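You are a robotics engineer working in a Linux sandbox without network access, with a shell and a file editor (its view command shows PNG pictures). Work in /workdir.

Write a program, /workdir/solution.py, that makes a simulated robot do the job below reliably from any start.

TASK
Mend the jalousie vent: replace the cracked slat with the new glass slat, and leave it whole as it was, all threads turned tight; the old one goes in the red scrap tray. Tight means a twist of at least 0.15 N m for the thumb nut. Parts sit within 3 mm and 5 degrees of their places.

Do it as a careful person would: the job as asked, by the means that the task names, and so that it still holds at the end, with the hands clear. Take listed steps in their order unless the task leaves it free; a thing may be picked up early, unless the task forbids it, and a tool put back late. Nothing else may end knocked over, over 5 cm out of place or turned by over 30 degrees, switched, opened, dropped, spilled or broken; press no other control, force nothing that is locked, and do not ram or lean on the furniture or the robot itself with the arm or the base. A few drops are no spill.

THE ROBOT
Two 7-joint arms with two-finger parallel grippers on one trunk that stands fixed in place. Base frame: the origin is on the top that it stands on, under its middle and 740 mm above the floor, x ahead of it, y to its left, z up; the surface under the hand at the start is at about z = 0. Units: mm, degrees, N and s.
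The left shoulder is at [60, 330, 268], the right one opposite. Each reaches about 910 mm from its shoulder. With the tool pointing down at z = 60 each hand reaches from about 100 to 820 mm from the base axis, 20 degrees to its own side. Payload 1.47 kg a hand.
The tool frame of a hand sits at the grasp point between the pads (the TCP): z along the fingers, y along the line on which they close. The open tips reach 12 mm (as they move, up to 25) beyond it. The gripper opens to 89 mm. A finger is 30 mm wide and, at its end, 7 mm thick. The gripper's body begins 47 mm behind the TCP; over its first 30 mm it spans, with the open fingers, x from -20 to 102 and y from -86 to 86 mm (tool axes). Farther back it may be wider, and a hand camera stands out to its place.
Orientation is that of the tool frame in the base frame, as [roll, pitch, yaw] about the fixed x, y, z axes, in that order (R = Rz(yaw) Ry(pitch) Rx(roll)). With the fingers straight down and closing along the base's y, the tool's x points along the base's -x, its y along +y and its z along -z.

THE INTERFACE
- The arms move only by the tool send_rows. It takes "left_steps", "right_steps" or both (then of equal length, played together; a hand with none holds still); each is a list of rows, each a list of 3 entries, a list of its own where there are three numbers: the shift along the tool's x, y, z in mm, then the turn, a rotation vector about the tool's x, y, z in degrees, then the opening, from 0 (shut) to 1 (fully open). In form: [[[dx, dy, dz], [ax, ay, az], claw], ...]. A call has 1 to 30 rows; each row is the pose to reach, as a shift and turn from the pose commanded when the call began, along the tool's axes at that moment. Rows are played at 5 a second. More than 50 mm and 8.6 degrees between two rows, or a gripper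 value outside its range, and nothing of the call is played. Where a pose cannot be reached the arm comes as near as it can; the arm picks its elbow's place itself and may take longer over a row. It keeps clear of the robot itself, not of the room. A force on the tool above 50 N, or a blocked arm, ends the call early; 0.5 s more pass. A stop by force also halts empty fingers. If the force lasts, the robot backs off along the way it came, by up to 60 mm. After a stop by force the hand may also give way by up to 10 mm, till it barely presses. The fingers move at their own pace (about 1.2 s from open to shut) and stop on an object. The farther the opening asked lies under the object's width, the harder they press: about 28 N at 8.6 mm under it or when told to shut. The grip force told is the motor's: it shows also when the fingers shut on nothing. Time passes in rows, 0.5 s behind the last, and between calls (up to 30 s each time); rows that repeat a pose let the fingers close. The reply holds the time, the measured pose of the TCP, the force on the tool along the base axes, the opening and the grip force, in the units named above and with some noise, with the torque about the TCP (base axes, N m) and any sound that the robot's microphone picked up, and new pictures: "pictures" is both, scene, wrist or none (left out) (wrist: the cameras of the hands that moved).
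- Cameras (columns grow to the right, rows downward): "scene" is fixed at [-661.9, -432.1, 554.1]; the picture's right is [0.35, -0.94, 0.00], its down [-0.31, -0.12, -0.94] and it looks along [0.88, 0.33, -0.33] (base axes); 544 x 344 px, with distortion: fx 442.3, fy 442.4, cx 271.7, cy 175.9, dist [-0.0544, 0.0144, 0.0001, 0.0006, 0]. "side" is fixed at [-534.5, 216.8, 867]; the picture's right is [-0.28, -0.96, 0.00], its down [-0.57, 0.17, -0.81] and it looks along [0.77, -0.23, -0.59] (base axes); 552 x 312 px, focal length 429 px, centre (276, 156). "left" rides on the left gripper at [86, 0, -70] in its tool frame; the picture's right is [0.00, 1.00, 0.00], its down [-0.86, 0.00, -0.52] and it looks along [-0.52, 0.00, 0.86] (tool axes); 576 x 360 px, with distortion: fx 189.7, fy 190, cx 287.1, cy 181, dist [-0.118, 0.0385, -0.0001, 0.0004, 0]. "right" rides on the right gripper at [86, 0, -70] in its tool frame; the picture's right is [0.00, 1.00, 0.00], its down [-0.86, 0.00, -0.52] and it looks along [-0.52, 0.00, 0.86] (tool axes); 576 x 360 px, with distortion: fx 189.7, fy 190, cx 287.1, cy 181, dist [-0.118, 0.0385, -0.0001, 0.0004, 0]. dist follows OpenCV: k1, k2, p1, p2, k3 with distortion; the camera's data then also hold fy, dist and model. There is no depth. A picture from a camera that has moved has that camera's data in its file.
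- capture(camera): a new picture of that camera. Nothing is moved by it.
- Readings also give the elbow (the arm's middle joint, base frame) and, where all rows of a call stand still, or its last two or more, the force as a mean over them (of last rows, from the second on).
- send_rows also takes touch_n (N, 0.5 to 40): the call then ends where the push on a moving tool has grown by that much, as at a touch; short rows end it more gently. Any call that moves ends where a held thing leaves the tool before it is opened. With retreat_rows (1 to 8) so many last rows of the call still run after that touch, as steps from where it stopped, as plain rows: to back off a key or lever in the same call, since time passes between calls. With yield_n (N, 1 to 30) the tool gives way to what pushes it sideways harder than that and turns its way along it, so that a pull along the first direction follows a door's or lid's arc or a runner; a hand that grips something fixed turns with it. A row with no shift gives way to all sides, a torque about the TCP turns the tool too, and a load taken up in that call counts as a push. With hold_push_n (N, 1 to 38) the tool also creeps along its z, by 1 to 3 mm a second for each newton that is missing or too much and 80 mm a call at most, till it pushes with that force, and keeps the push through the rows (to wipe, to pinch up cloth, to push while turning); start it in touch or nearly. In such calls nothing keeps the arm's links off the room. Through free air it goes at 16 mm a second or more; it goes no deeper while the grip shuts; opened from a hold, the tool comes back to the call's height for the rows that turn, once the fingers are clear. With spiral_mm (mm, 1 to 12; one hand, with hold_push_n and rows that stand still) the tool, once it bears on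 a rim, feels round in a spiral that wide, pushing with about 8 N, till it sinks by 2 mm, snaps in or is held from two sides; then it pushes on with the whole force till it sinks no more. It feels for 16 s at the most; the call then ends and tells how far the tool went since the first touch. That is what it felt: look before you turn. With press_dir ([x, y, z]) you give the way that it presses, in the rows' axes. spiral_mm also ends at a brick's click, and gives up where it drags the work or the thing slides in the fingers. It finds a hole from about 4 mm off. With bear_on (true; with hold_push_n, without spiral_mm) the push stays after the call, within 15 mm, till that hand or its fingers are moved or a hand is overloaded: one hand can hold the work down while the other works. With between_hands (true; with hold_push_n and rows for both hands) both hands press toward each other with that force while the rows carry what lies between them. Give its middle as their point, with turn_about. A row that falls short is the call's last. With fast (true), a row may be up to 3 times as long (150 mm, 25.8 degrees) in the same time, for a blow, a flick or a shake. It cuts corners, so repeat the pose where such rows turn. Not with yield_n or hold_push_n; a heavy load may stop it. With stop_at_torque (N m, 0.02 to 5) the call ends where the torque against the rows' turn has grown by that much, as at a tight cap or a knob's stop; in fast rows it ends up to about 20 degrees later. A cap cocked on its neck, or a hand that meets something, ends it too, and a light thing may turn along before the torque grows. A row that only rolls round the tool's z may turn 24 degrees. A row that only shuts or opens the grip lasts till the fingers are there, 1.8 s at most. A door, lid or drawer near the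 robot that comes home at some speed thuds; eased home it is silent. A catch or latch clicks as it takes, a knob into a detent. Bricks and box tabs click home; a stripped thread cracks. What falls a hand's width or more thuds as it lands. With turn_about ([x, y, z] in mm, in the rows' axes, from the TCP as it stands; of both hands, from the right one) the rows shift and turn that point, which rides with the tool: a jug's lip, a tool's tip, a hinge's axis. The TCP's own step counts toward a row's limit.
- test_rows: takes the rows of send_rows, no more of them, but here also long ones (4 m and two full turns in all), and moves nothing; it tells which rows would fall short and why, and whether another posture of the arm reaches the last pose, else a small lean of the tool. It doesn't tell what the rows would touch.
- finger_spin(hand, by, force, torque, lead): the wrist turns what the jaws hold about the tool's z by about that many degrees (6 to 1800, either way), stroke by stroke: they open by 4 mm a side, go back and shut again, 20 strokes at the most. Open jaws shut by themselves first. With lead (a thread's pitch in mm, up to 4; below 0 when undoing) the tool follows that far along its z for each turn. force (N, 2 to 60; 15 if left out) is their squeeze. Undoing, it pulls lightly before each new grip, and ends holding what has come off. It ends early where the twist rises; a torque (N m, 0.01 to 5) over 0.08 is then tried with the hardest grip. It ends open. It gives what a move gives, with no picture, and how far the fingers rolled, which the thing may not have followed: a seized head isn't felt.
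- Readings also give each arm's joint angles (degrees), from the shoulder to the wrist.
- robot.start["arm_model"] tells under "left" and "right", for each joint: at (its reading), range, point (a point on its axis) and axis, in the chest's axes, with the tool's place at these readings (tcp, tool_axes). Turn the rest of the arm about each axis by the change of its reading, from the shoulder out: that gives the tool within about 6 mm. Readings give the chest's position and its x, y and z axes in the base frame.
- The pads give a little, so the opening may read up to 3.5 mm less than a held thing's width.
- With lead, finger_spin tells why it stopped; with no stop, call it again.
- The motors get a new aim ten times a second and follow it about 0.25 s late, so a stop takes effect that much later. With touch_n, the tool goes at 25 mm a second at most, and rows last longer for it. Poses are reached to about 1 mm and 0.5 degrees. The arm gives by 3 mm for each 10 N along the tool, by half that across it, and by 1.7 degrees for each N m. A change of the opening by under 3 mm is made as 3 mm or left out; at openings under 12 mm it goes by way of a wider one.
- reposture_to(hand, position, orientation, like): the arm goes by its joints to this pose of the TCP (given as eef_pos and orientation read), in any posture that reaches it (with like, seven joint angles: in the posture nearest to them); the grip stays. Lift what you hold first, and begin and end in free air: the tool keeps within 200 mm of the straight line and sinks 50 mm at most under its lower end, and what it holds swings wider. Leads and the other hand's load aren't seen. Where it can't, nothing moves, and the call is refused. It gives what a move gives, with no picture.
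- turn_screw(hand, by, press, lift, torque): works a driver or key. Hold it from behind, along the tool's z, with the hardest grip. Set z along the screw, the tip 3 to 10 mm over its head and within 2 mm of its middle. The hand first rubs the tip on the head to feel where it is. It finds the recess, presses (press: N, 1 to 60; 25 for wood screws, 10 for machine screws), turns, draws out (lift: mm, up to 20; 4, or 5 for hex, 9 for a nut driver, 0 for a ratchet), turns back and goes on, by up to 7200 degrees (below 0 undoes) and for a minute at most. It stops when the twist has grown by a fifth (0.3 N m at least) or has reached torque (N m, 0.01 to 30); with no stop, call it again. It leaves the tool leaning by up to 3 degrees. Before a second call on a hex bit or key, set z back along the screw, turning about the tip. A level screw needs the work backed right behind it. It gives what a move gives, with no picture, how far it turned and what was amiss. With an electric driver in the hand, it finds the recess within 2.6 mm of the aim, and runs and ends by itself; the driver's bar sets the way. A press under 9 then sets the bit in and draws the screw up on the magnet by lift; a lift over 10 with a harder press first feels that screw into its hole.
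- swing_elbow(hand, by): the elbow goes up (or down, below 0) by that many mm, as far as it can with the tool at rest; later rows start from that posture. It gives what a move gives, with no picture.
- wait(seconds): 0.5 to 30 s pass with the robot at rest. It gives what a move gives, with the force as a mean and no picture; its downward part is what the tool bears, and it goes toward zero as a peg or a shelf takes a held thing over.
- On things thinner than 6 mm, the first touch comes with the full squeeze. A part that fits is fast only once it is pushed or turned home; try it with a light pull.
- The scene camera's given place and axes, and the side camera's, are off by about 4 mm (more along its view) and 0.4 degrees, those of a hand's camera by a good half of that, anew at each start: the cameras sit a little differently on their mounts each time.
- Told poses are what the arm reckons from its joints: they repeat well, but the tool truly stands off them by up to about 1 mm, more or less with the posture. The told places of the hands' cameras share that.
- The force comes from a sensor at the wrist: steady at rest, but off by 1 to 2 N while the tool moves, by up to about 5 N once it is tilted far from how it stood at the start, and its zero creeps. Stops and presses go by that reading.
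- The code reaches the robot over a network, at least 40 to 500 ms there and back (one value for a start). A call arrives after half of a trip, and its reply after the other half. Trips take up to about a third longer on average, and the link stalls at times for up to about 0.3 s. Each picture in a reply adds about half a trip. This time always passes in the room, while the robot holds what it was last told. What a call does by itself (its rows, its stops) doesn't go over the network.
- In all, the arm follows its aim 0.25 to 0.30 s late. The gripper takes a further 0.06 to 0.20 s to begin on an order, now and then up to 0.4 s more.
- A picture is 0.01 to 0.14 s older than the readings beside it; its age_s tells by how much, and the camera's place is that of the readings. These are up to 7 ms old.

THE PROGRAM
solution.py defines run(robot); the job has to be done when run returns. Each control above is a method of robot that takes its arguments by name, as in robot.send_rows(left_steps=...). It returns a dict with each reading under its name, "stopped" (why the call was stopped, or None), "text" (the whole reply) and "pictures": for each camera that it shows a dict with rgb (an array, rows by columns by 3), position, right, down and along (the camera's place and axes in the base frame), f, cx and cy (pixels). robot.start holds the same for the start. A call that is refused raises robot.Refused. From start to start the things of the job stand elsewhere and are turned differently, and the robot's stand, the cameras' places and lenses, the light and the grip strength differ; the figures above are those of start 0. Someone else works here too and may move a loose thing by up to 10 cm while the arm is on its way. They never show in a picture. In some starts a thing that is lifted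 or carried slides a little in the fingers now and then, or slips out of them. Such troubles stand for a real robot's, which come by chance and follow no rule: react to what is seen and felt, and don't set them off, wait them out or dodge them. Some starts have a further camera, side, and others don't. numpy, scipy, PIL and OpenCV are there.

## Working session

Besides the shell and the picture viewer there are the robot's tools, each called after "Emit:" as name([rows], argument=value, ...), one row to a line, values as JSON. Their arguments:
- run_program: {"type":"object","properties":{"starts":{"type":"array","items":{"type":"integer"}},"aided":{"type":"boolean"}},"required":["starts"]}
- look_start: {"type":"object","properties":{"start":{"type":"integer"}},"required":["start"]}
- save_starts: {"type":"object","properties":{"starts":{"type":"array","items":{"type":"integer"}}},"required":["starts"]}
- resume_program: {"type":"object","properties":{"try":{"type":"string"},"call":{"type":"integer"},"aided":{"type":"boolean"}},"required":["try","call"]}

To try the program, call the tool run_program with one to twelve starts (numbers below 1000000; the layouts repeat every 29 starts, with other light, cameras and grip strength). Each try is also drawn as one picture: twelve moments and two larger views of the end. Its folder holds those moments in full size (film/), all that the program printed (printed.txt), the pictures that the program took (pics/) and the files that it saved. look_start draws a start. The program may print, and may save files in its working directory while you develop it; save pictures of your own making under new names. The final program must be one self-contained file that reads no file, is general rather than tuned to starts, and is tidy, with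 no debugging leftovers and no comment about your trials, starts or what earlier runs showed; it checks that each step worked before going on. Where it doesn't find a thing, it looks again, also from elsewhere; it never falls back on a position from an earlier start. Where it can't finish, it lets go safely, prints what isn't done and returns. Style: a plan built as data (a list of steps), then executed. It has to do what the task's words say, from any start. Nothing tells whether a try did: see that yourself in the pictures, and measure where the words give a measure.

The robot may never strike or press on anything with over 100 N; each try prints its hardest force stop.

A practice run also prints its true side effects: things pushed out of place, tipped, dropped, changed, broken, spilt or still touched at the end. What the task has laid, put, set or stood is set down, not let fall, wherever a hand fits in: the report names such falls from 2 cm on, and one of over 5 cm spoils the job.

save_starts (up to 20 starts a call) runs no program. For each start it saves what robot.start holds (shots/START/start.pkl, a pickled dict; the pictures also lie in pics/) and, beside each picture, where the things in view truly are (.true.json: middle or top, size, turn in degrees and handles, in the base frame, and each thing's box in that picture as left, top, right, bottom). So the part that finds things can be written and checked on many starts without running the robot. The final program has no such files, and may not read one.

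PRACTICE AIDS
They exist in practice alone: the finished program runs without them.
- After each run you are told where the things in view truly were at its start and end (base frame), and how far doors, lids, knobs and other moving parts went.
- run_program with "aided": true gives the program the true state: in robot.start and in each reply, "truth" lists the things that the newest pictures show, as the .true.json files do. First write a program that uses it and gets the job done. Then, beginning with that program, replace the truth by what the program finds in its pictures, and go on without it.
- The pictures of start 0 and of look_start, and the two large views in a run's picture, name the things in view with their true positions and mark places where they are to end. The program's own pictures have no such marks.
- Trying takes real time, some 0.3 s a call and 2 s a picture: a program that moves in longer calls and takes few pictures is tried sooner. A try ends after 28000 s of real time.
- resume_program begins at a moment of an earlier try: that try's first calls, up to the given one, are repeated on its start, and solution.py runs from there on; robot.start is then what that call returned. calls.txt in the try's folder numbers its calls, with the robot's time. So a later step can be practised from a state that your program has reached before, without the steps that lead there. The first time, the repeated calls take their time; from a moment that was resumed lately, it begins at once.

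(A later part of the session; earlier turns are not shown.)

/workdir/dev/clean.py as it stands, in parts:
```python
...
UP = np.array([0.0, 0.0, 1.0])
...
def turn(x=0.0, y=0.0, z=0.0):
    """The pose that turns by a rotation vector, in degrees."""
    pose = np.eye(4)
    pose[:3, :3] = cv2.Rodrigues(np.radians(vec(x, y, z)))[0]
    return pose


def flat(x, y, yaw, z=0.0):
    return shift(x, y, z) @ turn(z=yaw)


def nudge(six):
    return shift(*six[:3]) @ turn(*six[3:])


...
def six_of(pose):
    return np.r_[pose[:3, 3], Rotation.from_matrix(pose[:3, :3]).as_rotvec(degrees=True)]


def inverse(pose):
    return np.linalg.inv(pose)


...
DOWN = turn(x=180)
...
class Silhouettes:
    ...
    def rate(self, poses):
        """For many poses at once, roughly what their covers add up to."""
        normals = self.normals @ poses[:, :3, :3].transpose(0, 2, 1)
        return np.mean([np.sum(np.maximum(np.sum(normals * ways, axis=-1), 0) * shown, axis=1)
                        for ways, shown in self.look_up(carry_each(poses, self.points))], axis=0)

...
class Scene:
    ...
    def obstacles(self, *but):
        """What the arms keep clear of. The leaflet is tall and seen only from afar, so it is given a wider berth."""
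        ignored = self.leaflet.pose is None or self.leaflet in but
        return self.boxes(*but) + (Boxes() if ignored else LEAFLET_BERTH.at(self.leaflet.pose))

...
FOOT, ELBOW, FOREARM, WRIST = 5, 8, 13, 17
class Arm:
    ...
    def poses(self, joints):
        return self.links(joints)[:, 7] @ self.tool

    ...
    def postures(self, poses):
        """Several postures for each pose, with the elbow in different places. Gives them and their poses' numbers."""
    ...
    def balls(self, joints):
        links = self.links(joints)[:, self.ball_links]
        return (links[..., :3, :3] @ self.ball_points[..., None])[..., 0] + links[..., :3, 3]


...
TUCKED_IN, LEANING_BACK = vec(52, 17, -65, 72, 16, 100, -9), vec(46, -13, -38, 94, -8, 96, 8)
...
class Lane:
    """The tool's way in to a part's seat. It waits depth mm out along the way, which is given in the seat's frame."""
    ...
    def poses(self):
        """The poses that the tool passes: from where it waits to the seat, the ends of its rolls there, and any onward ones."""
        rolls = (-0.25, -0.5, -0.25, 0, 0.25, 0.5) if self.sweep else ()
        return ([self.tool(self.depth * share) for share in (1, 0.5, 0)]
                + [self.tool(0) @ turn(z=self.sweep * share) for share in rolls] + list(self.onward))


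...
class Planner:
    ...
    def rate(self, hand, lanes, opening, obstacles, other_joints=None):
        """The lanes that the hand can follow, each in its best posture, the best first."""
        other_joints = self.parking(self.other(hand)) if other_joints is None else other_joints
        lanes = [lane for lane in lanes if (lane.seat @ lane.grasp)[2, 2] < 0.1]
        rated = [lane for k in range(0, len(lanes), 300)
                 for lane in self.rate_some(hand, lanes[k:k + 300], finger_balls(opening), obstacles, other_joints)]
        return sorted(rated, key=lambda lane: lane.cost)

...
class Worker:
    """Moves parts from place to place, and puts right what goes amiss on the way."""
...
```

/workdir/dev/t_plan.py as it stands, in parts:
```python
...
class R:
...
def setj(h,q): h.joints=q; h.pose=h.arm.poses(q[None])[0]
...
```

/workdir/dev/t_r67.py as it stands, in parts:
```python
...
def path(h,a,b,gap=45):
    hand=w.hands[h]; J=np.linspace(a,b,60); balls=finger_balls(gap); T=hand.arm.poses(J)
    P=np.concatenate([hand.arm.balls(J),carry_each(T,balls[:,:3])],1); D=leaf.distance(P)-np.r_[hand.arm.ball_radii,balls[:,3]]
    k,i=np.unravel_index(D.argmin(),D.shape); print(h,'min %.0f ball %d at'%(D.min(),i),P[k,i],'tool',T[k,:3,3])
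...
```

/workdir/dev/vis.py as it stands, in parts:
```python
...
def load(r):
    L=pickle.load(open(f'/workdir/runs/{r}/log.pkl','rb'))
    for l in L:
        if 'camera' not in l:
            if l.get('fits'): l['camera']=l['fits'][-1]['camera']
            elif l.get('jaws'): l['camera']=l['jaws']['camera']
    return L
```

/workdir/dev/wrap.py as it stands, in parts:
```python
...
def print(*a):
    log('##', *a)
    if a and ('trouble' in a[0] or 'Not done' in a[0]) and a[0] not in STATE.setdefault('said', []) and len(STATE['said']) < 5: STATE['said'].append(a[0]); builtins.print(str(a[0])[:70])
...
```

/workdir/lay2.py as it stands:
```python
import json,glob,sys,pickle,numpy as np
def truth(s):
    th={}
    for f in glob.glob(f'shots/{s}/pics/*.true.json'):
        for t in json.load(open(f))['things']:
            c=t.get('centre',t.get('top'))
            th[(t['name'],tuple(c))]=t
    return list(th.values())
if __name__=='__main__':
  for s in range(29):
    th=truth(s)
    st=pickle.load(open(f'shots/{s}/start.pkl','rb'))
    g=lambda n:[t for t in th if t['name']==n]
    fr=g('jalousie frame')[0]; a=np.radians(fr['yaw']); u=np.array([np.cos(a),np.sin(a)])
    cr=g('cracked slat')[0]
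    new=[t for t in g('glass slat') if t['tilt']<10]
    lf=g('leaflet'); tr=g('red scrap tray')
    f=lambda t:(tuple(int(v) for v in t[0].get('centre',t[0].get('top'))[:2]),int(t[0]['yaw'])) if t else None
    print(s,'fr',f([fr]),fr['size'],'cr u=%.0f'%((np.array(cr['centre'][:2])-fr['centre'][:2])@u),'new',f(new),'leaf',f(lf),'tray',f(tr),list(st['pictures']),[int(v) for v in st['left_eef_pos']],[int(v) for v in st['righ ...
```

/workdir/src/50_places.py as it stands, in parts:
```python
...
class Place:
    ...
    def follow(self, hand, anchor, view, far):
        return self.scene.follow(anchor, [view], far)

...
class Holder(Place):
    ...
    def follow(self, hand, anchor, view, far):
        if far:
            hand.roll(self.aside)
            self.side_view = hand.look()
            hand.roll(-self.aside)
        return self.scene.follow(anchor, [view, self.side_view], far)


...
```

```bash
cd /workdir; head -30 runs/025_start156/calls.txt | cut -c1-200; echo; head -30 runs/025_start164/calls.txt | cut -c1-200; ls runs/025_start156; cat src/32_hand.py
```

```text
1 1.8 s send_rows
2 3.2 s send_rows
3 7.2 s reposture_to
4 9.4 s reposture_to
5 12.7 s reposture_to
6 12.7 s capture
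7 12.9 s capture
8 13.0 s capture
9 13.1 s capture
10 15.4 s send_rows
11 15.4 s capture
12 17.3 s reposture_to
13 20.0 s send_rows
14 20.8 s send_rows
15 21.6 s send_rows
16 22.5 s send_rows
17 24.0 s reposture_to
18 24.1 s capture
19 24.2 s capture
20 24.3 s capture
21 24.4 s capture
22 26.9 s send_rows
23 26.9 s capture
24 28.8 s reposture_to
25 31.6 s send_rows
26 32.4 s send_rows
27 33.2 s send_rows
28 34.0 s send_rows
29 35.6 s reposture_to
30 35.6 s capture

1 1.0 s send_rows
2 3.0 s send_rows
3 7.2 s reposture_to
4 11.0 s reposture_to
5 11.5 s capture
6 12.2 s capture
7 12.9 s capture
8 13.6 s capture
9 16.4 s send_rows
10 16.9 s capture
11 19.4 s reposture_to
12 21.2 s send_rows
13 22.4 s send_rows
14 23.6 s send_rows
15 24.8 s send_rows
16 26.4 s reposture_to
17 26.9 s capture
18 27.6 s capture
19 28.4 s capture
20 29.1 s capture
21 31.9 s send_rows
22 32.4 s capture
23 34.8 s reposture_to
24 36.6 s send_rows
25 37.7 s send_rows
26 38.9 s send_rows
27 40.1 s send_rows
28 41.8 s reposture_to
29 42.2 s capture
30 42.9 s capture
calls.txt
film
film.png
pics
printed.txt
solution.py


# ---------------------------------------------------------------- the hands

MOST_ROWS, TRIES_WITH_ONE_GRIP = 30, 3
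GIVE = vec(0.15, 0.15, 0.3)


class Trouble(Exception):
    """Something didn't go as it should."""


class InTheWay(Exception):
    """To get at a part, others have to be taken off first."""


@dataclasses.dataclass
class Exit:
    """How a hand gets out from among the things: the way, how far along it, its jaws if empty, and its force when free."""
    way: np.ndarray
    end: np.ndarray
    opening: float
    force: np.ndarray


def finger_tip(gap):
    return 25 - 13 * np.clip((gap - 20) / 69, 0, 1) ** 2


def gripper_boxes(gap):
    """The parts of the gripper that hide things from its own camera, in the tool frame."""
    tip = finger_tip(gap)
    return Boxes([(shift(z=-79), vec(48, 120, 66))]
                 + [(shift(0, side * (gap / 2 + 8), tip - 30), vec(33, 18.5, 62)) for side in SIDES]
                 + [(shift(0, side * (gap / 2 + 24), tip - 72), vec(34, 50, 44)) for side in SIDES])


def finger_balls(gap):
    """Balls that cover the fingers, in the tool frame: x, y, z, the radius, and the room wanted around it."""
    one = [(x, y, z, radius, room) for x in (-10, 10)
           for y, z, radius, room in ((3.5, 20.5, 4.5, 3), (7.5, 3, 8, 5), (7.5, -15, 8, 5))]
    one += [(0, 12, -38, 16, 8), (0, 32, -60, 20, 10)]
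    return np.array([(x, side * (gap / 2 + y), z + finger_tip(gap) - 25, *rest) for side in SIDES for x, y, z, *rest in one])


def room_between_grippers(part, held, taken):
    """The room that a gripper which opens round the part has beside the one that holds it."""
    holding, taking = (np.r_[HAND_BALLS, finger_balls(gap)[:, :4]] for gap in (part.kind.width(held), part.kind.approach(taken)))
    gaps = spatial.distance.cdist(carry(held, holding[:, :3]), carry(taken, taking[:, :3]))
    return np.min(gaps - holding[:, 3:] - taking[:, 3])


class Hand:
    """One hand: its newest readings, what it holds, and its moves."""

    def __init__(self, robot, name):
        self.robot, self.name, self.arm = robot, name, Arm(robot.start, name)
        self.opening, self.mount, self.parked, self.exit = FULL_OPENING, np.eye(4), None, None
        self.load, self.tries = None, 0
        self.note(robot.start)

    def note(self, reply):
        self.pose = shift(*reply[f"{self.name}_eef_pos"])
        self.pose[:3, :3] = Rotation.from_euler("xyz", reply[f"{self.name}_orientation"], degrees=True).as_matrix()
        self.joints, self.force, self.moment = (
            vec(*reply[f"{self.name}_{key}"]) for key in ("joint angles", "wrist_force", "moment"))
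        self.gap = reply[f"{self.name}_finger_gap"]

    def check(self, reply, may_stop=False):
        """Takes in a move's reply. Tells whether a touch or a twist that was asked for has ended it."""
        self.note(reply)
        self.parked, stopped = None, reply["stopped"] or ""
        if self.load and self.gap < self.load.kind.width(self.load.grasp) - 4:
            lost, self.load = self.load, None
            lost.lose()
            raise Trouble(f"the {lost.name} slipped out of the fingers")
        if stopped and not (may_stop and any(words in stopped for words in ("asked", "sank"))):
            raise Trouble(f"the {self.name} hand {stopped}")
        return bool(stopped)

    def send(self, rows, **options):
        steps = [[row[:3].tolist(), row[3:].tolist(), self.opening / FULL_OPENING] for row in rows]
        return self.robot.send_rows(**{f"{self.name}_steps": steps}, **options)

    def play(self, rows, **options):
        """Plays the rows. If they fall short, it goes back, so that the arm stands where it was told to."""
        reply = self.send(rows, **options)
        if "out of reach" in reply["text"] and not reply["stopped"]:
            self.check(self.send([six_of(inverse(nudge(rows[-1])) @ nudge(row)) for row in rows[-2::-1] + [np.zeros(6)]]))
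            raise Trouble(f"the {self.name} arm falls short")
        return self.check(reply, may_stop=bool(options))

    def move(self, goal, pace=20.0, **options):
        """Goes straight to the goal, by pace mm a row."""
        step = six_of(inverse(self.pose) @ goal)
        count = math.ceil(max(min(np.linalg.norm(step[:3]) / pace, MOST_ROWS), np.linalg.norm(step[3:]) / 7, 1))
        return self.play([step * (k + 1) / count for k in range(count)], **options)

    def settle(self, goal):
        """Corrects the small misses that friction in the joints leaves."""
        for share in (1, 0.7, 0.6, 0.5):
            miss = six_of(inverse(self.pose) @ goal)
            if np.linalg.norm(miss[:3]) < 0.35 and np.linalg.norm(miss[3:]) < 0.15:
                return
            self.move(self.pose @ nudge(miss * share), pace=5)

    def roll(self, degrees, lead=0.0, pace=24.0, aside=vec(0, 0, 0), **options):
        """Rolls about the tool's z, going along it by lead mm a turn. The first row only sets the jaws."""
        step = np.r_[aside + lead * degrees / 360 * UP, 0, 0, degrees]
        count = math.ceil(max(abs(degrees) / pace, np.linalg.norm(step[:3]) / 0.5, 1))
        return self.play([step * k / count for k in range(count + 1)], **options)

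    def strain_from(self, rest):
        """How far the force that has grown since it read rest bends the tool aside, along the tool's axes."""
        return (self.force - rest) @ self.pose[:3, :3] * GIVE

    def set_jaws(self, opening):
        if opening != self.opening:
            self.opening = opening
            self.play([np.zeros(6)])

    def feels(self, part, grasp):
        return abs(self.gap - part.kind.width(grasp)) < 3.5

    def expect_between_jaws(self, part, grasp):
        if not self.feels(part, grasp):
            part.lose()
            raise Trouble(f"the jaws shut to {self.gap:.0f} mm, not on the {part.name}")

    def take(self, part, seat, grasp):
        """Notes that the hand holds the part, which the jaws have centred and lined up."""
        along, _, deeper = (inverse(self.pose) @ seat @ grasp)[:3, 3]
        part.rest(self.pose @ shift(along, 0, deeper) @ inverse(grasp), self)
        self.load, self.tries = part, 0

    def let_go(self, place=None, seat=None):
        """Opens the jaws. Without a place, the part has to be found again."""
        part, opening = self.load, self.load.kind.approach(self.load.grasp)
        self.load = None
        if place:
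            part.rest(seat, place.base, place)
        else:
            part.lose()
        self.set_jaws(opening)

    def feel_for_hole(self, push, radius):
        self.play([np.zeros(6)] * 2, hold_push_n=push, spiral_mm=radius)

    def repose(self, pose, joints):
        angles = Rotation.from_matrix(pose[:3, :3]).as_euler("xyz", degrees=True)
        self.check(self.robot.reposture_to(hand=self.name, position=pose[:3, 3].tolist(),
                                           orientation=angles.tolist(), like=joints.tolist()))

    def look(self, *other_hands):
        picture = self.robot.capture(camera=self.name)["pictures"][self.name]
        return View(picture, self.mount, sum((gripper_boxes(hand.gap).at(hand.pose) for hand in (self, *other_hands)), Boxes()))
```

View /workdir/runs/025_start164/film.png

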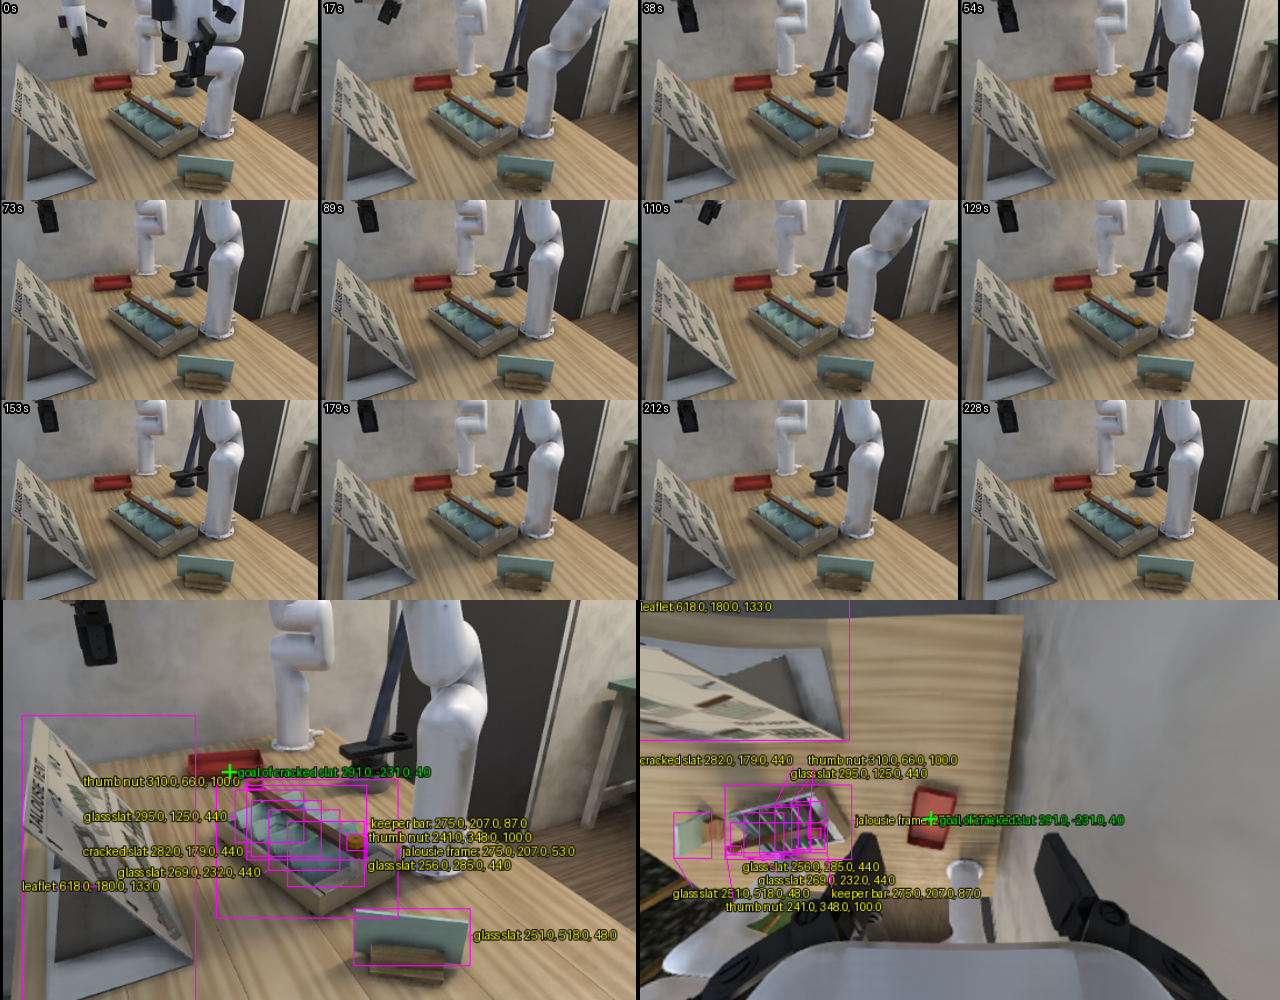

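```bash
cd /workdir; for d in dev/src_ctx6 dev/src_ctx8 dev/src_ctx9a; do echo == $d; grep -A14 "def overviews" $d/60_worker.py; done; ls -d runs/*_start{11,40,69,98,127,19,48,77,106,135} 2>/dev/null; cat src/30_arm.py
```

```text
== dev/src_ctx6
    def overviews(self):
        """Gives ever more views of the table: from the room, from the parked hands and from further out."""
        self.park_both()
        views = self.room_views() + [hand.look() for hand in self.hands.values()]
        for x, y, yaw in ((500, 170, -20), (440, 260, 35)):
            for hand in self.hands.values():
                hand.move(flat(x, y * hand.arm.side, yaw * hand.arm.side, 420) @ DOWN @ turn(y=30))
                views.append(hand.look())
                self.planner.park(hand)
            yield views

    def watch_leaflet(self):
        """Someone may shift the leaflet, which is tall enough to be in the arms' way."""
        leaflet = self.scene.leaflet
        if leaflet.pose is not None:
== dev/src_ctx8
    def overviews(self):
        """Gives ever more views of the table: from the room, from the parked hands and from further out."""
        self.park_both()
        views = self.room_views() + [hand.look() for hand in self.hands.values()]
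        for x, y, yaw in ((500, 170, -20), (440, 260, 35)):
            for hand in self.hands.values():
                hand.move(flat(x, y * hand.arm.side, yaw * hand.arm.side, 420) @ DOWN @ turn(y=30))
                views.append(hand.look())
                self.planner.park(hand)
            yield views

    def watch_leaflet(self):
        """Someone may shift the leaflet, which is tall enough to be in the arms' way."""
        leaflet = self.scene.leaflet
        if leaflet.pose is not None:
== dev/src_ctx9a
    def overviews(self):
        """Gives ever more views of the table: from the room, from the parked hands and from further out."""
        self.park_both()
        views = self.room_views() + [hand.look() for hand in self.hands.values()]
        for x, y, yaw in ((500, 170, -20), (440, 260, 35)):
            for hand in self.hands.values():
                hand.move(flat(x, y * hand.arm.side, yaw * hand.arm.side, 420) @ DOWN @ turn(y=30))
                views.append(hand.look())
                self.planner.park(hand)
            yield views

    def watch_leaflet(self):
        """Someone may shift the leaflet, which is tall enough to be in the arms' way."""
        leaflet = self.scene.leaflet
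        if leaflet.pose is not None:
runs/007_start11
runs/010_start11
runs/011_start11
runs/015_start40
runs/015_start48
runs/016_start11
runs/017_start69
runs/017_start77


# ---------------------------------------------------------------- the arms

HANDS = ("left", "right")
OTHER = {"left": "right", "right": "left"}
OUTWARD = {"left": 1.0, "right": -1.0}

# Balls that cover the upright right arm: link, then x, y, z from the shoulder, then the radius.
ARM_BALLS = np.array([
    (0, 0, 0, -258, 66), (0, 0, 0, -188, 50), (0, 0, 0, -118, 50), (1, 0, 0, -58, 52), (1, 0, 0, 0, 56),
    (2, 0, 80, 0, 58), (2, 0, 72, 72, 54), (2, 0, 25, 142, 52), (3, 0, 0, 212, 48), (3, 40, 0, 282, 54),
    (4, 52, -85, 293, 52), (4, 10, -75, 347, 50), (4, -25, -15, 392, 48), (4, -25, 0, 452, 44),
    (5, -25, 0, 512, 44), (5, -25, 0, 572, 44), (5, -25, -25, 635, 44), (6, -50, 20, 635, 44),
    (6, -101, 0, 627, 46), (6, -101, 0, 702, 42)], float)
# Balls that cover the gripper's body and its camera, in the tool frame.
HAND_BALLS = np.array([
    (0, 0, -140, 42), (0, 0, -100, 44), (0, 28, -82, 30), (0, -28, -82, 30), (86, 0, -72, 20), (55, 0, -110, 16),
    (-40, 0, -105, 26)], float)
FOOT, ELBOW, FOREARM, WRIST = 5, 8, 13, 17


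class Arm:
    """The kinematics of one arm. All methods work on many postures at once."""

    def __init__(self, start, hand):
        model = start["arm_model"][hand]
        chest, tool = np.eye(4), np.eye(4)
        chest[:3, :3], chest[:3, 3] = np.transpose(start["chest axes"]), start["chest position"]
        tool[:3, :3], tool[:3, 3] = np.transpose(model["tool_axes"]), model["tcp"]
        self.side = OUTWARD[hand]
        self.limits = np.array(model["range"])
        self.set_joints(carry(chest, model["point"]), unit(np.array(model["axis"]) @ chest[:3, :3].T))
        upright = self.links(-np.array([model["at"]]))[0]
        self.tool = upright[7] @ chest @ tool
        self.set_joints(*self.joint_lines(upright))
        self.shoulder = vec(*self.points[0, :2], self.points[1, 2])
        self.ball_links = np.r_[ARM_BALLS[:, 0].astype(int), [7] * len(HAND_BALLS)]
        self.ball_points = np.r_[self.shoulder + ARM_BALLS[:, 1:4] * (1, -self.side, 1), carry(self.tool, HAND_BALLS[:, :3])]
        self.ball_radii = np.r_[ARM_BALLS[:, 4], HAND_BALLS[:, 3]]

    def set_joints(self, points, axes):
        self.points, self.axes = points, axes
        self.twists = np.zeros((7, 4, 4))
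        self.twists[:, :3, :3] = np.cross(np.eye(3), axes[:, None])
        self.twists[:, :3, 3] = np.cross(points, axes)

    def joint_lines(self, links):
        turns = links[..., :7, :3, :3]
        return (turns @ self.points[..., None])[..., 0] + links[..., :7, :3, 3], (turns @ self.axes[..., None])[..., 0]

    def links(self, joints):
        angle = np.radians(joints)[..., None, None]
        links = np.tile(np.eye(4), (len(joints), 8, 1, 1))
        links[:, 1:] += np.sin(angle) * self.twists + (1 - np.cos(angle)) * (self.twists @ self.twists)
        for i in range(2, 8):
            links[:, i] = links[:, i - 1] @ links[:, i]
        return links

    def poses(self, joints):
        return self.links(joints)[:, 7] @ self.tool

    def follow(self, joints, poses, rounds):
        """Moves toward the poses with the least joint motion, as the robot does. Also gives the miss."""
        for done in range(rounds + 1):
            links = self.links(joints)
            tool = links[:, 7] @ self.tool
            spin = 0.5 * np.cross(tool[:, :3, :3], poses[..., :3, :3], axisa=-2, axisb=-2).sum(axis=1)
            error = np.concatenate([(poses[..., :3, 3] - tool[:, :3, 3]) / 300, spin], axis=1)
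            if done == rounds:
                flipped = np.sum(tool[:, :3, :3] * poses[..., :3, :3], axis=(1, 2)) < 2
                return joints, 300 * np.linalg.norm(error, axis=1) + 1000 * flipped
            points, axes = self.joint_lines(links)
            moves = np.concatenate([np.cross(axes, tool[:, None, :3, 3] - points) / 300, axes], axis=2)
            step = np.degrees(moves @ np.linalg.solve(moves.transpose(0, 2, 1) @ moves + 1e-3 * np.eye(6), error[..., None]))[..., 0]
            joints = joints + step / np.maximum(1, np.abs(step).max(axis=1, keepdims=True) / 20)

    def postures(self, poses):
        """Several postures for each pose, with the elbow in different places. Gives them and their poses' numbers."""
        swings = vec(-75, -50, -25, 0, 25, 50, 75)
        number, swing = np.repeat(np.arange(len(poses)), len(swings)), np.tile(swings, len(poses))
        wrist = poses[number, :3, 3] - 247 * poses[number, :3, 2] - self.shoulder
        joints = np.tile(vec(0, 20, 0, 105, 0, 55, 0), (len(number), 1))
        joints[:, 0] = self.axes[0, 2] * (np.degrees(np.arctan2(wrist[:, 1], wrist[:, 0])) + 0.7 * swing)
        joints[:, 2] = -self.axes[2, 2] * swing
        now, wanted = self.poses(joints), poses[number]
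        roll = np.sum(np.cross(now[:, :3, 0], wanted[:, :3, 0]) * wanted[:, :3, 2], axis=1)
        joints[:, 6] = self.axes[6, 2] * np.degrees(np.arctan2(roll, np.sum(now[:, :3, 0] * wanted[:, :3, 0], axis=1)))
        joints, miss = self.follow(joints, wanted, 14)
        return wrap(joints[miss < 0.5]), number[miss < 0.5]

    def reach(self, lane):
        """The posture at the end of a lane."""
        return self.follow(lane.joints[None], lane.tool(0), 12)[0][0]

    def balls(self, joints):
        links = self.links(joints)[:, self.ball_links]
        return (links[..., :3, :3] @ self.ball_points[..., None])[..., 0] + links[..., :3, 3]
```

```bash
cd /workdir; cat dev/wrap.py | head -80; for r in 017_start77 017_start69 024_start147; do echo == $r; head -24 runs/$r/log.txt | cut -c1-210; done
```

```text
# ================= dev logging =================
import os, pickle, builtins, time, traceback
LOG = open('log.txt', 'w'); PICS = []; STATE = {'n': 0, 't': 0, 'truth': None}
def log(*a): builtins.print(*a, file=LOG, flush=True)
def print(*a):
    log('##', *a)
    if a and ('trouble' in a[0] or 'Not done' in a[0]) and a[0] not in STATE.setdefault('said', []) and len(STATE['said']) < 5: STATE['said'].append(a[0]); builtins.print(str(a[0])[:70])
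def r1(v, n=1): return '[' + ' '.join(('%%.%df' % n) % x for x in np.ravel(v)) + ']'
def p6(P): return r1(np.r_[P[:3, 3], yaw_of(P)])
class Spy:
    def __init__(s, robot): s.r = robot; s.start = robot.start; s.Refused = robot.Refused; s.last = dict(robot.start)
    def __getattr__(s, name):
        f = getattr(s.r, name)
        def call(**k):
            STATE['n'] += 1
            try: rep = f(**k)
            except s.Refused as e:
                log('%d REFUSED %s %s %s' % (STATE['n'], name, str(e)[:60], r1(k.get('like', []), 0))); raise
            if name == 'capture':
                cam = k['camera']; STATE['truth'] = rep.get('truth')
                PICS.append(dict(tag=str(STATE['n']), cam=cam, pic=rep['pictures'][cam], read={a: b for a, b in s.last.items() if a not in ('pictures', 'truth', 'arm_model')}, truth=rep.get('truth')))
                return rep
            s.last = rep
            h = k.get('hand') or ('left' if 'left_steps' in k else 'right'); rows = k.get(h + '_steps')
            opt = {a: b for a, b in k.items() if a not in (h + '_steps', 'position', 'orientation', 'like', 'hand')}
            what = '%dx%s%s' % (len(rows), r1(rows[-1][0]), r1(rows[-1][1], 0) if np.abs(rows[-1][1]).max() > .5 else '') if rows else 'REPOSE dq%.0f' % np.abs(np.subtract(k['like'], rep[h + '_joint angles'])).max()
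            odd = [l[:150] for l in rep['text'].split('\n') if any(w in l for w in ('reach', 'leant', 'sound', 'heard', 'thud', 'crack', 'click', 'went since'))]
            log('%d t%d %s %s %s-> %s F%s Mz%.2f g%.1f %s %s' % (STATE['n'], rep['time_s'], h[0], what, opt or '', r1(rep[h + '_eef_pos']), r1(rep[h + '_wrist_force']), rep[h + '_moment'][2], rep[h + '_finger_gap'], 'STOP ' + rep['stopped'].split(': ', 1)[-1][:45] if rep['stopped'] else '', odd or ''))
            return rep
        return call
NAMES = {**{'slat %d' % k: 'glass slat' for k in range(1, 5)}, 'vent': 'jalousie frame', 'first nut': 'thumb nut', 'second nut': 'thumb nut', 'new slat': 'glass slat'}
def true_of(thing, pose):
    c = [t for t in STATE['truth'] or [] if t['name'] == NAMES.get(thing.name, thing.name) and 'centre' in t]
    if not c or pose is None: return ''
    mid = carry(pose, (0, 0, {NUT: 8, BAR: 6, SLAT: 37.5}.get(thing.kind, 0)))
    t = min(c, key=lambda t: np.linalg.norm(np.subtract(t['centre'], mid)))
    return 'err%s tilt%s/%.0f' % (r1(np.r_[mid - t['centre'], wrap(yaw_of(pose) - t['yaw'], 90) * (thing.kind is not NUT)][[0, 1, 2, 3] if isinstance(thing.kind, Part) else [0, 1, 3]]), t.get('tilt'), tilt_of(pose))
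def state_of(sc): return [(t.name, None if t.local is None else t.local.copy(), getattr(t.bearer, 'name', None)) for t in sc.things]
def patch(cls, name):
    def deco(f):
        real = getattr(cls, name); setattr(cls, name, lambda *a, **k: f(real, *a, **k))
    return deco
def quality():
    f = STATE['fit']; return 's%.2f n%d f%.2f a%d%s' % (f.support, f.agreeing, f.fill, f.area, '' if f.convincing else ' NO')
@patch(Silhouettes, 'best_fit')
def _(real, *a): STATE['fit'] = real(*a); return STATE['fit']
@patch(Scene, 'measure')
def _(real, sc, thing, pose, *a, **k):
    f = real(sc, thing, pose, *a, **k)
    if STATE.get('fit') is None or f.support > STATE['fit'].support or len(a[0]) > 1: STATE['fit'] = f
    if len(a[0]) > 1: log('   measure@%s %s %s %s' % (PICS[-1]['tag'], quality(), true_of(thing, f.pose), 'mount' + r1(six_of(f.mount), 2) if k.get('with_mount') else ''))
    return f
@patch(Hand, 'look')
def _(real, hand, *o):
    v = real(hand, *o); PICS[-1].update(camera=v.pose, things=state_of(STATE['w'].scene), tool=hand.pose); return v
@patch(Scene, 'follow')
def _(real, sc, thing, views, far=False):
    before, things, STATE['fit'] = thing.pose, state_of(sc), None; ok = real(sc, thing, views, far)
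    log('   follow@%s %s%s d%s %s %s' % (PICS[-1]['tag'], thing.name, ' far' * far, r1(six_of(inverse(before) @ STATE['fit'].pose)[[0, 1, 2, 5]]), quality(), true_of(thing, STATE['fit'].pose)))
    if len(views) == 1: PICS[-1].setdefault('fits', []).extend([dict(name=thing.name, start=before, pose=thing.pose, spread=CLOSE_BY, things=things)] * (1 + far))
    return ok
@patch(Scene, 'confirm')
def _(real, sc, part, view):
    f = real(sc, part, view)
    log('   confirm@%s %s d%s %s %s' % (PICS[-1]['tag'], part.name, r1(six_of(inverse(part.pose) @ f.pose)), quality(), true_of(part, f.pose)))
    PICS[-1].setdefault('fits', []).append(dict(name=part.name, start=part.pose, pose=f.pose, spread=IN_SEAT, things=state_of(sc)))
    return f
@patch(Scene, 'find')
def _(real, sc, thing, views, low, high):
    f = real(sc, thing, views, low, high)
    if len(views) > 1: log('   find@%s %s %s' % (PICS[-1]['tag'], thing.name, f and '%s s%.2f n%d %s' % (p6(f.pose), f.support, f.agreeing, true_of(thing, f.pose))))
    return f
@patch(Scene, 'taped_slat')
def _(real, sc, views):
    face = lattice(np.linspace(-65, 65, 40), 0, np.linspace(35, 73, 12))
    log('   blue', r1([np.sum(evidence(views, "blue", carry(slat.pose, face), sc.boxes(slat))) for slat in sc.slats]))
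    return real(sc, views)
@patch(Scene, 'follow_in_jaws')
== 017_start77
## find the vent, the new slat and the scrap tray
1 t1 l 4x[0.2 -0.0 -67.7] -> [366.0 388.3 380.2] F[0.0 -0.1 0.2] Mz0.00 g88.8  
2 t3 r 6x[0.0 -0.0 -106.0] -> [461.6 13.4 379.6] F[-0.1 0.1 0.0] Mz0.00 g88.8  
3 t7 l REPOSE dq4 -> [563.2 316.1 429.4] F[-0.1 -0.3 0.2] Mz0.00 g88.8  
4 t11 r REPOSE dq5 -> [562.6 -317.2 429.7] F[0.0 0.1 0.2] Mz0.00 g88.8  
   find@8 vent [273.6 206.6 0.0 -76.0] s0.48 n1618 err[-1.4 -0.4 -0.0] tilt0/0
   find@8 scrap tray [288.9 -233.7 0.0 78.3] s0.48 n324 
   find@8 leaflet [541.2 -535.0 0.0 -180.0] s0.17 n136 err[-76.8 -715.0 0.0] tilt0/0
   find@8 slat holder [249.3 520.6 0.0 54.1] s0.47 n144 
## find the cracked slat
9 t18 l REPOSE dq1 -> [403.3 130.9 199.9] F[0.0 -0.1 0.5] Mz0.00 g88.8  
10 t20 l 4x[0.0 0.0 0.0][0 0 -72] -> [403.8 131.7 199.8] F[-0.2 -0.1 0.4] Mz-0.01 g88.8  
12 t22 l 7x[0.0 0.0 0.0][0 0 144] -> [403.9 131.6 199.9] F[-0.2 -0.3 0.2] Mz0.01 g88.8  
14 t24 l 4x[0.0 0.0 0.0][0 0 -72] -> [403.8 131.8 199.6] F[-0.2 -0.4 0.6] Mz0.00 g88.8  
   follow@15 vent far d[-0.7 1.3 1.4 -0.2] s0.63 n530 f0.00 a0 err[-0.2 0.6 -0.3] tilt0/0
   measure@15 s0.67 n1388 f0.00 a0 err[-0.1 1.2 -0.2] tilt0/0 mount[0.46 0.09 1.69 0.03 -0.11 -0.07]
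16 t28 l REPOSE dq3 -> [472.6 325.7 429.8] F[-0.2 -0.3 0.0] Mz0.00 g88.8  
17 t31 r REPOSE dq1 -> [274.7 206.0 200.6] F[-0.1 0.1 0.2] Mz0.00 g88.8  
18 t34 r 4x[0.0 0.0 0.0][0 0 -72] -> [273.4 206.5 199.9] F[0.2 0.0 -0.1] Mz0.01 g88.8  
20 t36 r 7x[0.0 0.0 0.0][0 0 144] -> [273.4 206.5 200.3] F[0.0 0.0 -0.1] Mz0.00 g88.8  
22 t38 r 4x[0.0 0.0 0.0][0 0 -72] -> [273.9 206.5 200.1] F[0.0 -0.2 -0.1] Mz0.01 g88.8  
   follow@23 vent far d[-0.9 -2.3 0.7 0.1] s0.67 n495 f0.00 a0 err[-2.6 1.5 -0.1] tilt0/0
   measure@23 s0.68 n1706 f0.00 a0 err[-1.2 0.1 -0.1] tilt0/0 mount[0.39 0.63 1.73 -0.10 0.01 -0.00]
   blue [0.5 0.0 183.7 0.0]
== 017_start69
## find the vent, the new slat and the scrap tray
1 t0 l 1x[-0.0 0.0 -17.6] -> [423.3 489.9 380.3] F[0.1 0.2 0.2] Mz-0.01 g88.7  
2 t2 r 3x[-0.1 -0.0 -40.1] -> [462.4 -19.4 380.0] F[-0.2 -0.2 -0.6] Mz0.00 g88.7  
3 t6 l REPOSE dq4 -> [562.6 316.6 429.7] F[0.4 -0.2 0.1] Mz-0.01 g88.7  
4 t10 r REPOSE dq4 -> [562.7 -315.9 429.6] F[0.3 -0.3 -0.3] Mz0.00 g88.7  
   find@8 vent [306.9 194.4 0.0 -31.5] s0.41 n1377 err[4.9 1.4 -0.5] tilt0/0
   find@8 scrap tray [467.2 -276.4 0.0 54.8] s0.39 n229 err[3.2 0.6 -0.2] tilt0/0
   find@8 leaflet [646.7 154.0 0.0 -102.5] s0.39 n427 err[0.7 2.0 -0.5] tilt0/0
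   find@8 slat holder [329.3 427.9 0.0 62.1] s0.48 n166 
## find the cracked slat
9 t19 l REPOSE dq0 -> [438.1 122.5 199.7] F[0.0 0.0 0.2] Mz0.00 g88.7  
10 t21 l 4x[0.0 0.0 0.0][0 0 -72] -> [438.3 122.5 199.6] F[-0.1 0.0 0.3] Mz0.00 g88.7  
12 t23 l 7x[0.0 0.0 0.0][0 0 144] -> [438.2 122.2 200.2] F[0.1 -0.1 0.4] Mz0.00 g88.7  
14 t25 l 4x[0.0 0.0 0.0][0 0 -72] -> [438.1 122.1 199.9] F[-0.1 -0.1 0.3] Mz0.00 g88.7  
   follow@15 vent far d[-1.1 -0.3 -1.1 -0.2] s0.63 n483 f0.00 a0 err[3.8 1.7 -0.7] tilt0/0
   measure@15 s0.63 n1533 f0.00 a0 err[0.2 0.8 -0.6] tilt0/0 mount[2.35 0.85 -0.68 -0.15 0.26 0.10]
16 t29 l REPOSE dq3 -> [471.6 326.0 429.9] F[0.0 -0.1 0.3] Mz0.00 g88.7  
17 t32 r REPOSE dq0 -> [308.1 193.7 200.8] F[0.3 -0.2 -0.2] Mz-0.01 g88.7  
18 t34 r 4x[0.0 0.0 0.0][0 0 -72] -> [307.1 194.1 200.7] F[0.4 0.0 -0.5] Mz-0.01 g88.7  
20 t37 r 7x[0.0 0.0 0.0][0 0 144] -> [306.5 194.7 199.6] F[0.3 -0.1 0.0] Mz-0.01 g88.7  
22 t39 r 4x[0.0 0.0 0.0][0 0 -72] -> [307.0 194.8 200.1] F[0.2 -0.1 -0.3] Mz0.00 g88.7  
   follow@23 vent far d[-3.0 1.4 2.6 -0.1] s0.67 n509 f0.00 a0 err[-1.6 3.5 -0.7] tilt0/0
   measure@23 s0.67 n1672 f0.00 a0 err[-0.1 -0.6 -0.7] tilt0/0 mount[-0.52 1.11 4.66 -0.19 -0.09 -0.06]
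   blue [0.0 0.0 143.1 0.0]
== 024_start147
DROPS {('new slat', "cracked slat's seat"): ('lift', 20.183974092575795), ('first nut', "first nut's seat"): ('lift', 22.553078932953138)}
## find the vent, the new slat and the scrap tray
1 t1 l 6x[0.0 0.0 -113.8] -> [495.0 -0.9 379.9] F[0.4 -0.5 0.0] Mz0.01 g88.8  
2 t2 r 2x[0.0 0.0 -24.1] -> [344.5 -308.9 380.3] F[0.1 -0.5 0.1] Mz-0.01 g88.8  
3 t4 l REPOSE dq1 -> [517.7 -18.2 427.7] F[0.3 -0.3 0.3] Mz0.00 g88.8  
4 t8 l REPOSE dq4 -> [562.9 317.0 429.6] F[0.1 -0.4 0.4] Mz0.00 g88.8  
5 t11 r REPOSE dq5 -> [563.4 -316.6 429.6] F[0.1 -0.6 -0.1] Mz-0.01 g88.8  
10 t14 l 9x[-63.5 146.7 9.9][-5 29 20] -> [499.3 169.5 420.6] F[0.2 0.5 -0.2] Mz-0.10 g88.8  
12 t17 l REPOSE dq3 -> [562.5 316.6 430.0] F[0.5 0.0 0.3] Mz-0.01 g88.8  
13 t19 r 9x[-63.9 -146.3 10.4][5 29 -20] -> [498.5 -169.9 419.1] F[-0.2 -1.2 -1.7] Mz0.02 g88.8  
15 t21 r REPOSE dq4 -> [563.3 -316.2 429.7] F[0.1 0.0 -0.3] Mz-0.01 g88.8  
   find@14 vent [437.9 -140.7 0.0 -38.8] s0.52 n2625 err[0.9 1.3 0.2] tilt0/0
   find@14 scrap tray [761.4 -334.2 0.0 141.7] s0.55 n420 
   find@14 leaflet [626.3 39.0 0.0 -37.8] s0.35 n777 err[1.3 -1.0 0.2] tilt0/0
   find@14 slat holder [221.5 -26.8 0.0 144.6] s0.57 n153 
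## stand the leaflet up, should it have toppled
## find the cracked slat
16 t33 r REPOSE dq2 -> [500.3 -109.3 199.3] F[0.3 -0.2 -0.2] Mz0.00 g88.8  
17 t34 r 4x[0.0 0.0 0.0][0 0 -72] -> [500.3 -108.7 199.8] F[0.2 -0.5 0.1] Mz-0.01 g88.8  
19 t37 r 7x[0.0 0.0 0.0][0 0 144] -> [500.7 -109.2 200.0] F[0.3 -0.4 0.0] Mz0.00 g88.8  
21 t38 r 4x[0.0 0.0 0.0][0 0 -72] -> [500.5 -109.7 199.9] F[-0.2 -0.4 0.1] Mz-0.01 g88.8  
   follow@22 vent far d[3.0 -1.1 -0.6 -0.1] s0.74 n703 f0.00 a0 err[2.5 -1.5 0.2] tilt0/0
   measure@22 s0.73 n1875 f0.00 a0 err[-0.2 -0.7 0.3] tilt0/0 mount[-0.25 0.59 0.96 -0.40 -0.09 -0.06]
23 t41 r REPOSE dq3 -> [562.8 -317.1 429.9] F[0.0 -0.4 -0.6] Mz-0.01 g88.8  
```

```bash
cd /workdir; cat > /tmp/d4.py <<'E'
import sys; sys.path.insert(0,'/workdir/dev')
from t_plan import *
r=R(); r.start=pickle.load(open('shots/19/start.pkl','rb')); w=Worker(r)
def ext(h,q):
    b=h.arm.balls(q[None])[0]; o=b[:,1]*h.arm.side+h.arm.ball_radii; k=o[FOOT:].argmax()+FOOT
    return 'out %.0f ball %d at %s low %.0f back %.0f'%(o[k],k,b[k],(b[ELBOW:,2]-h.arm.ball_radii[ELBOW:]).min(),(b[FOOT:,0]-h.arm.ball_radii[FOOT:]).min())
for h in w.hands.values(): setj(h,TUCKED_IN)
for h in w.hands.values():
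    print(h.name,'park',ext(h,TUCKED_IN),'| lean',ext(h,LEANING_BACK), six_of(h.arm.poses(TUCKED_IN[None])[0]@DOWN))
    for x,y,yaw in ((500,170,-20),(440,260,35)):
        goal=flat(x,y*h.arm.side,yaw*h.arm.side,420)@DOWN@turn(y=30)
        for start in (TUCKED_IN,LEANING_BACK):
            q=start; p0=h.arm.poses(q[None])[0]; st=six_of(inverse(p0)@goal)
            for k in range(1,10): q=h.arm.follow(q[None],p0@nudge(st*k/9),8)[0][0]
            print('  straight',q,ext(h,q))
        l=w.planner.rate(h,[Lane(goal,np.eye(4),UP,0.)],89,w.scene.obstacles())
        print('  planned',l[0].joints,round(l[0].cost,2),ext(h,l[0].joints))
        J,n=h.arm.postures(goal[None])
        for q in J: print('     ',q,ext(h,q))
E
python3 /tmp/d4.py
```

```text
left park out 407 ball 10 at [146. 355. 565.] low 423 back -61 | lean out 506 ball 10 at [ 78. 454. 552.] low 427 back -57 [563. 317. 430.  -0.  -0.   0.]
  straight [ 71. -32. -38. 119. -30.  60.  22.] out 571 ball 10 at [101. 519. 510.] low 399 back -75
  straight [ 52. -27. -25. 120. -17.  55.  13.] out 538 ball 10 at [ 63. 486. 536.] low 409 back -71Traceback (most recent call last):
  File "/tmp/d4.py", line 17, in <module>
    print('  planned',l[0].joints,round(l[0].cost,2),ext(h,l[0].joints))
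                      ~^^^
IndexError: list index out of range
```

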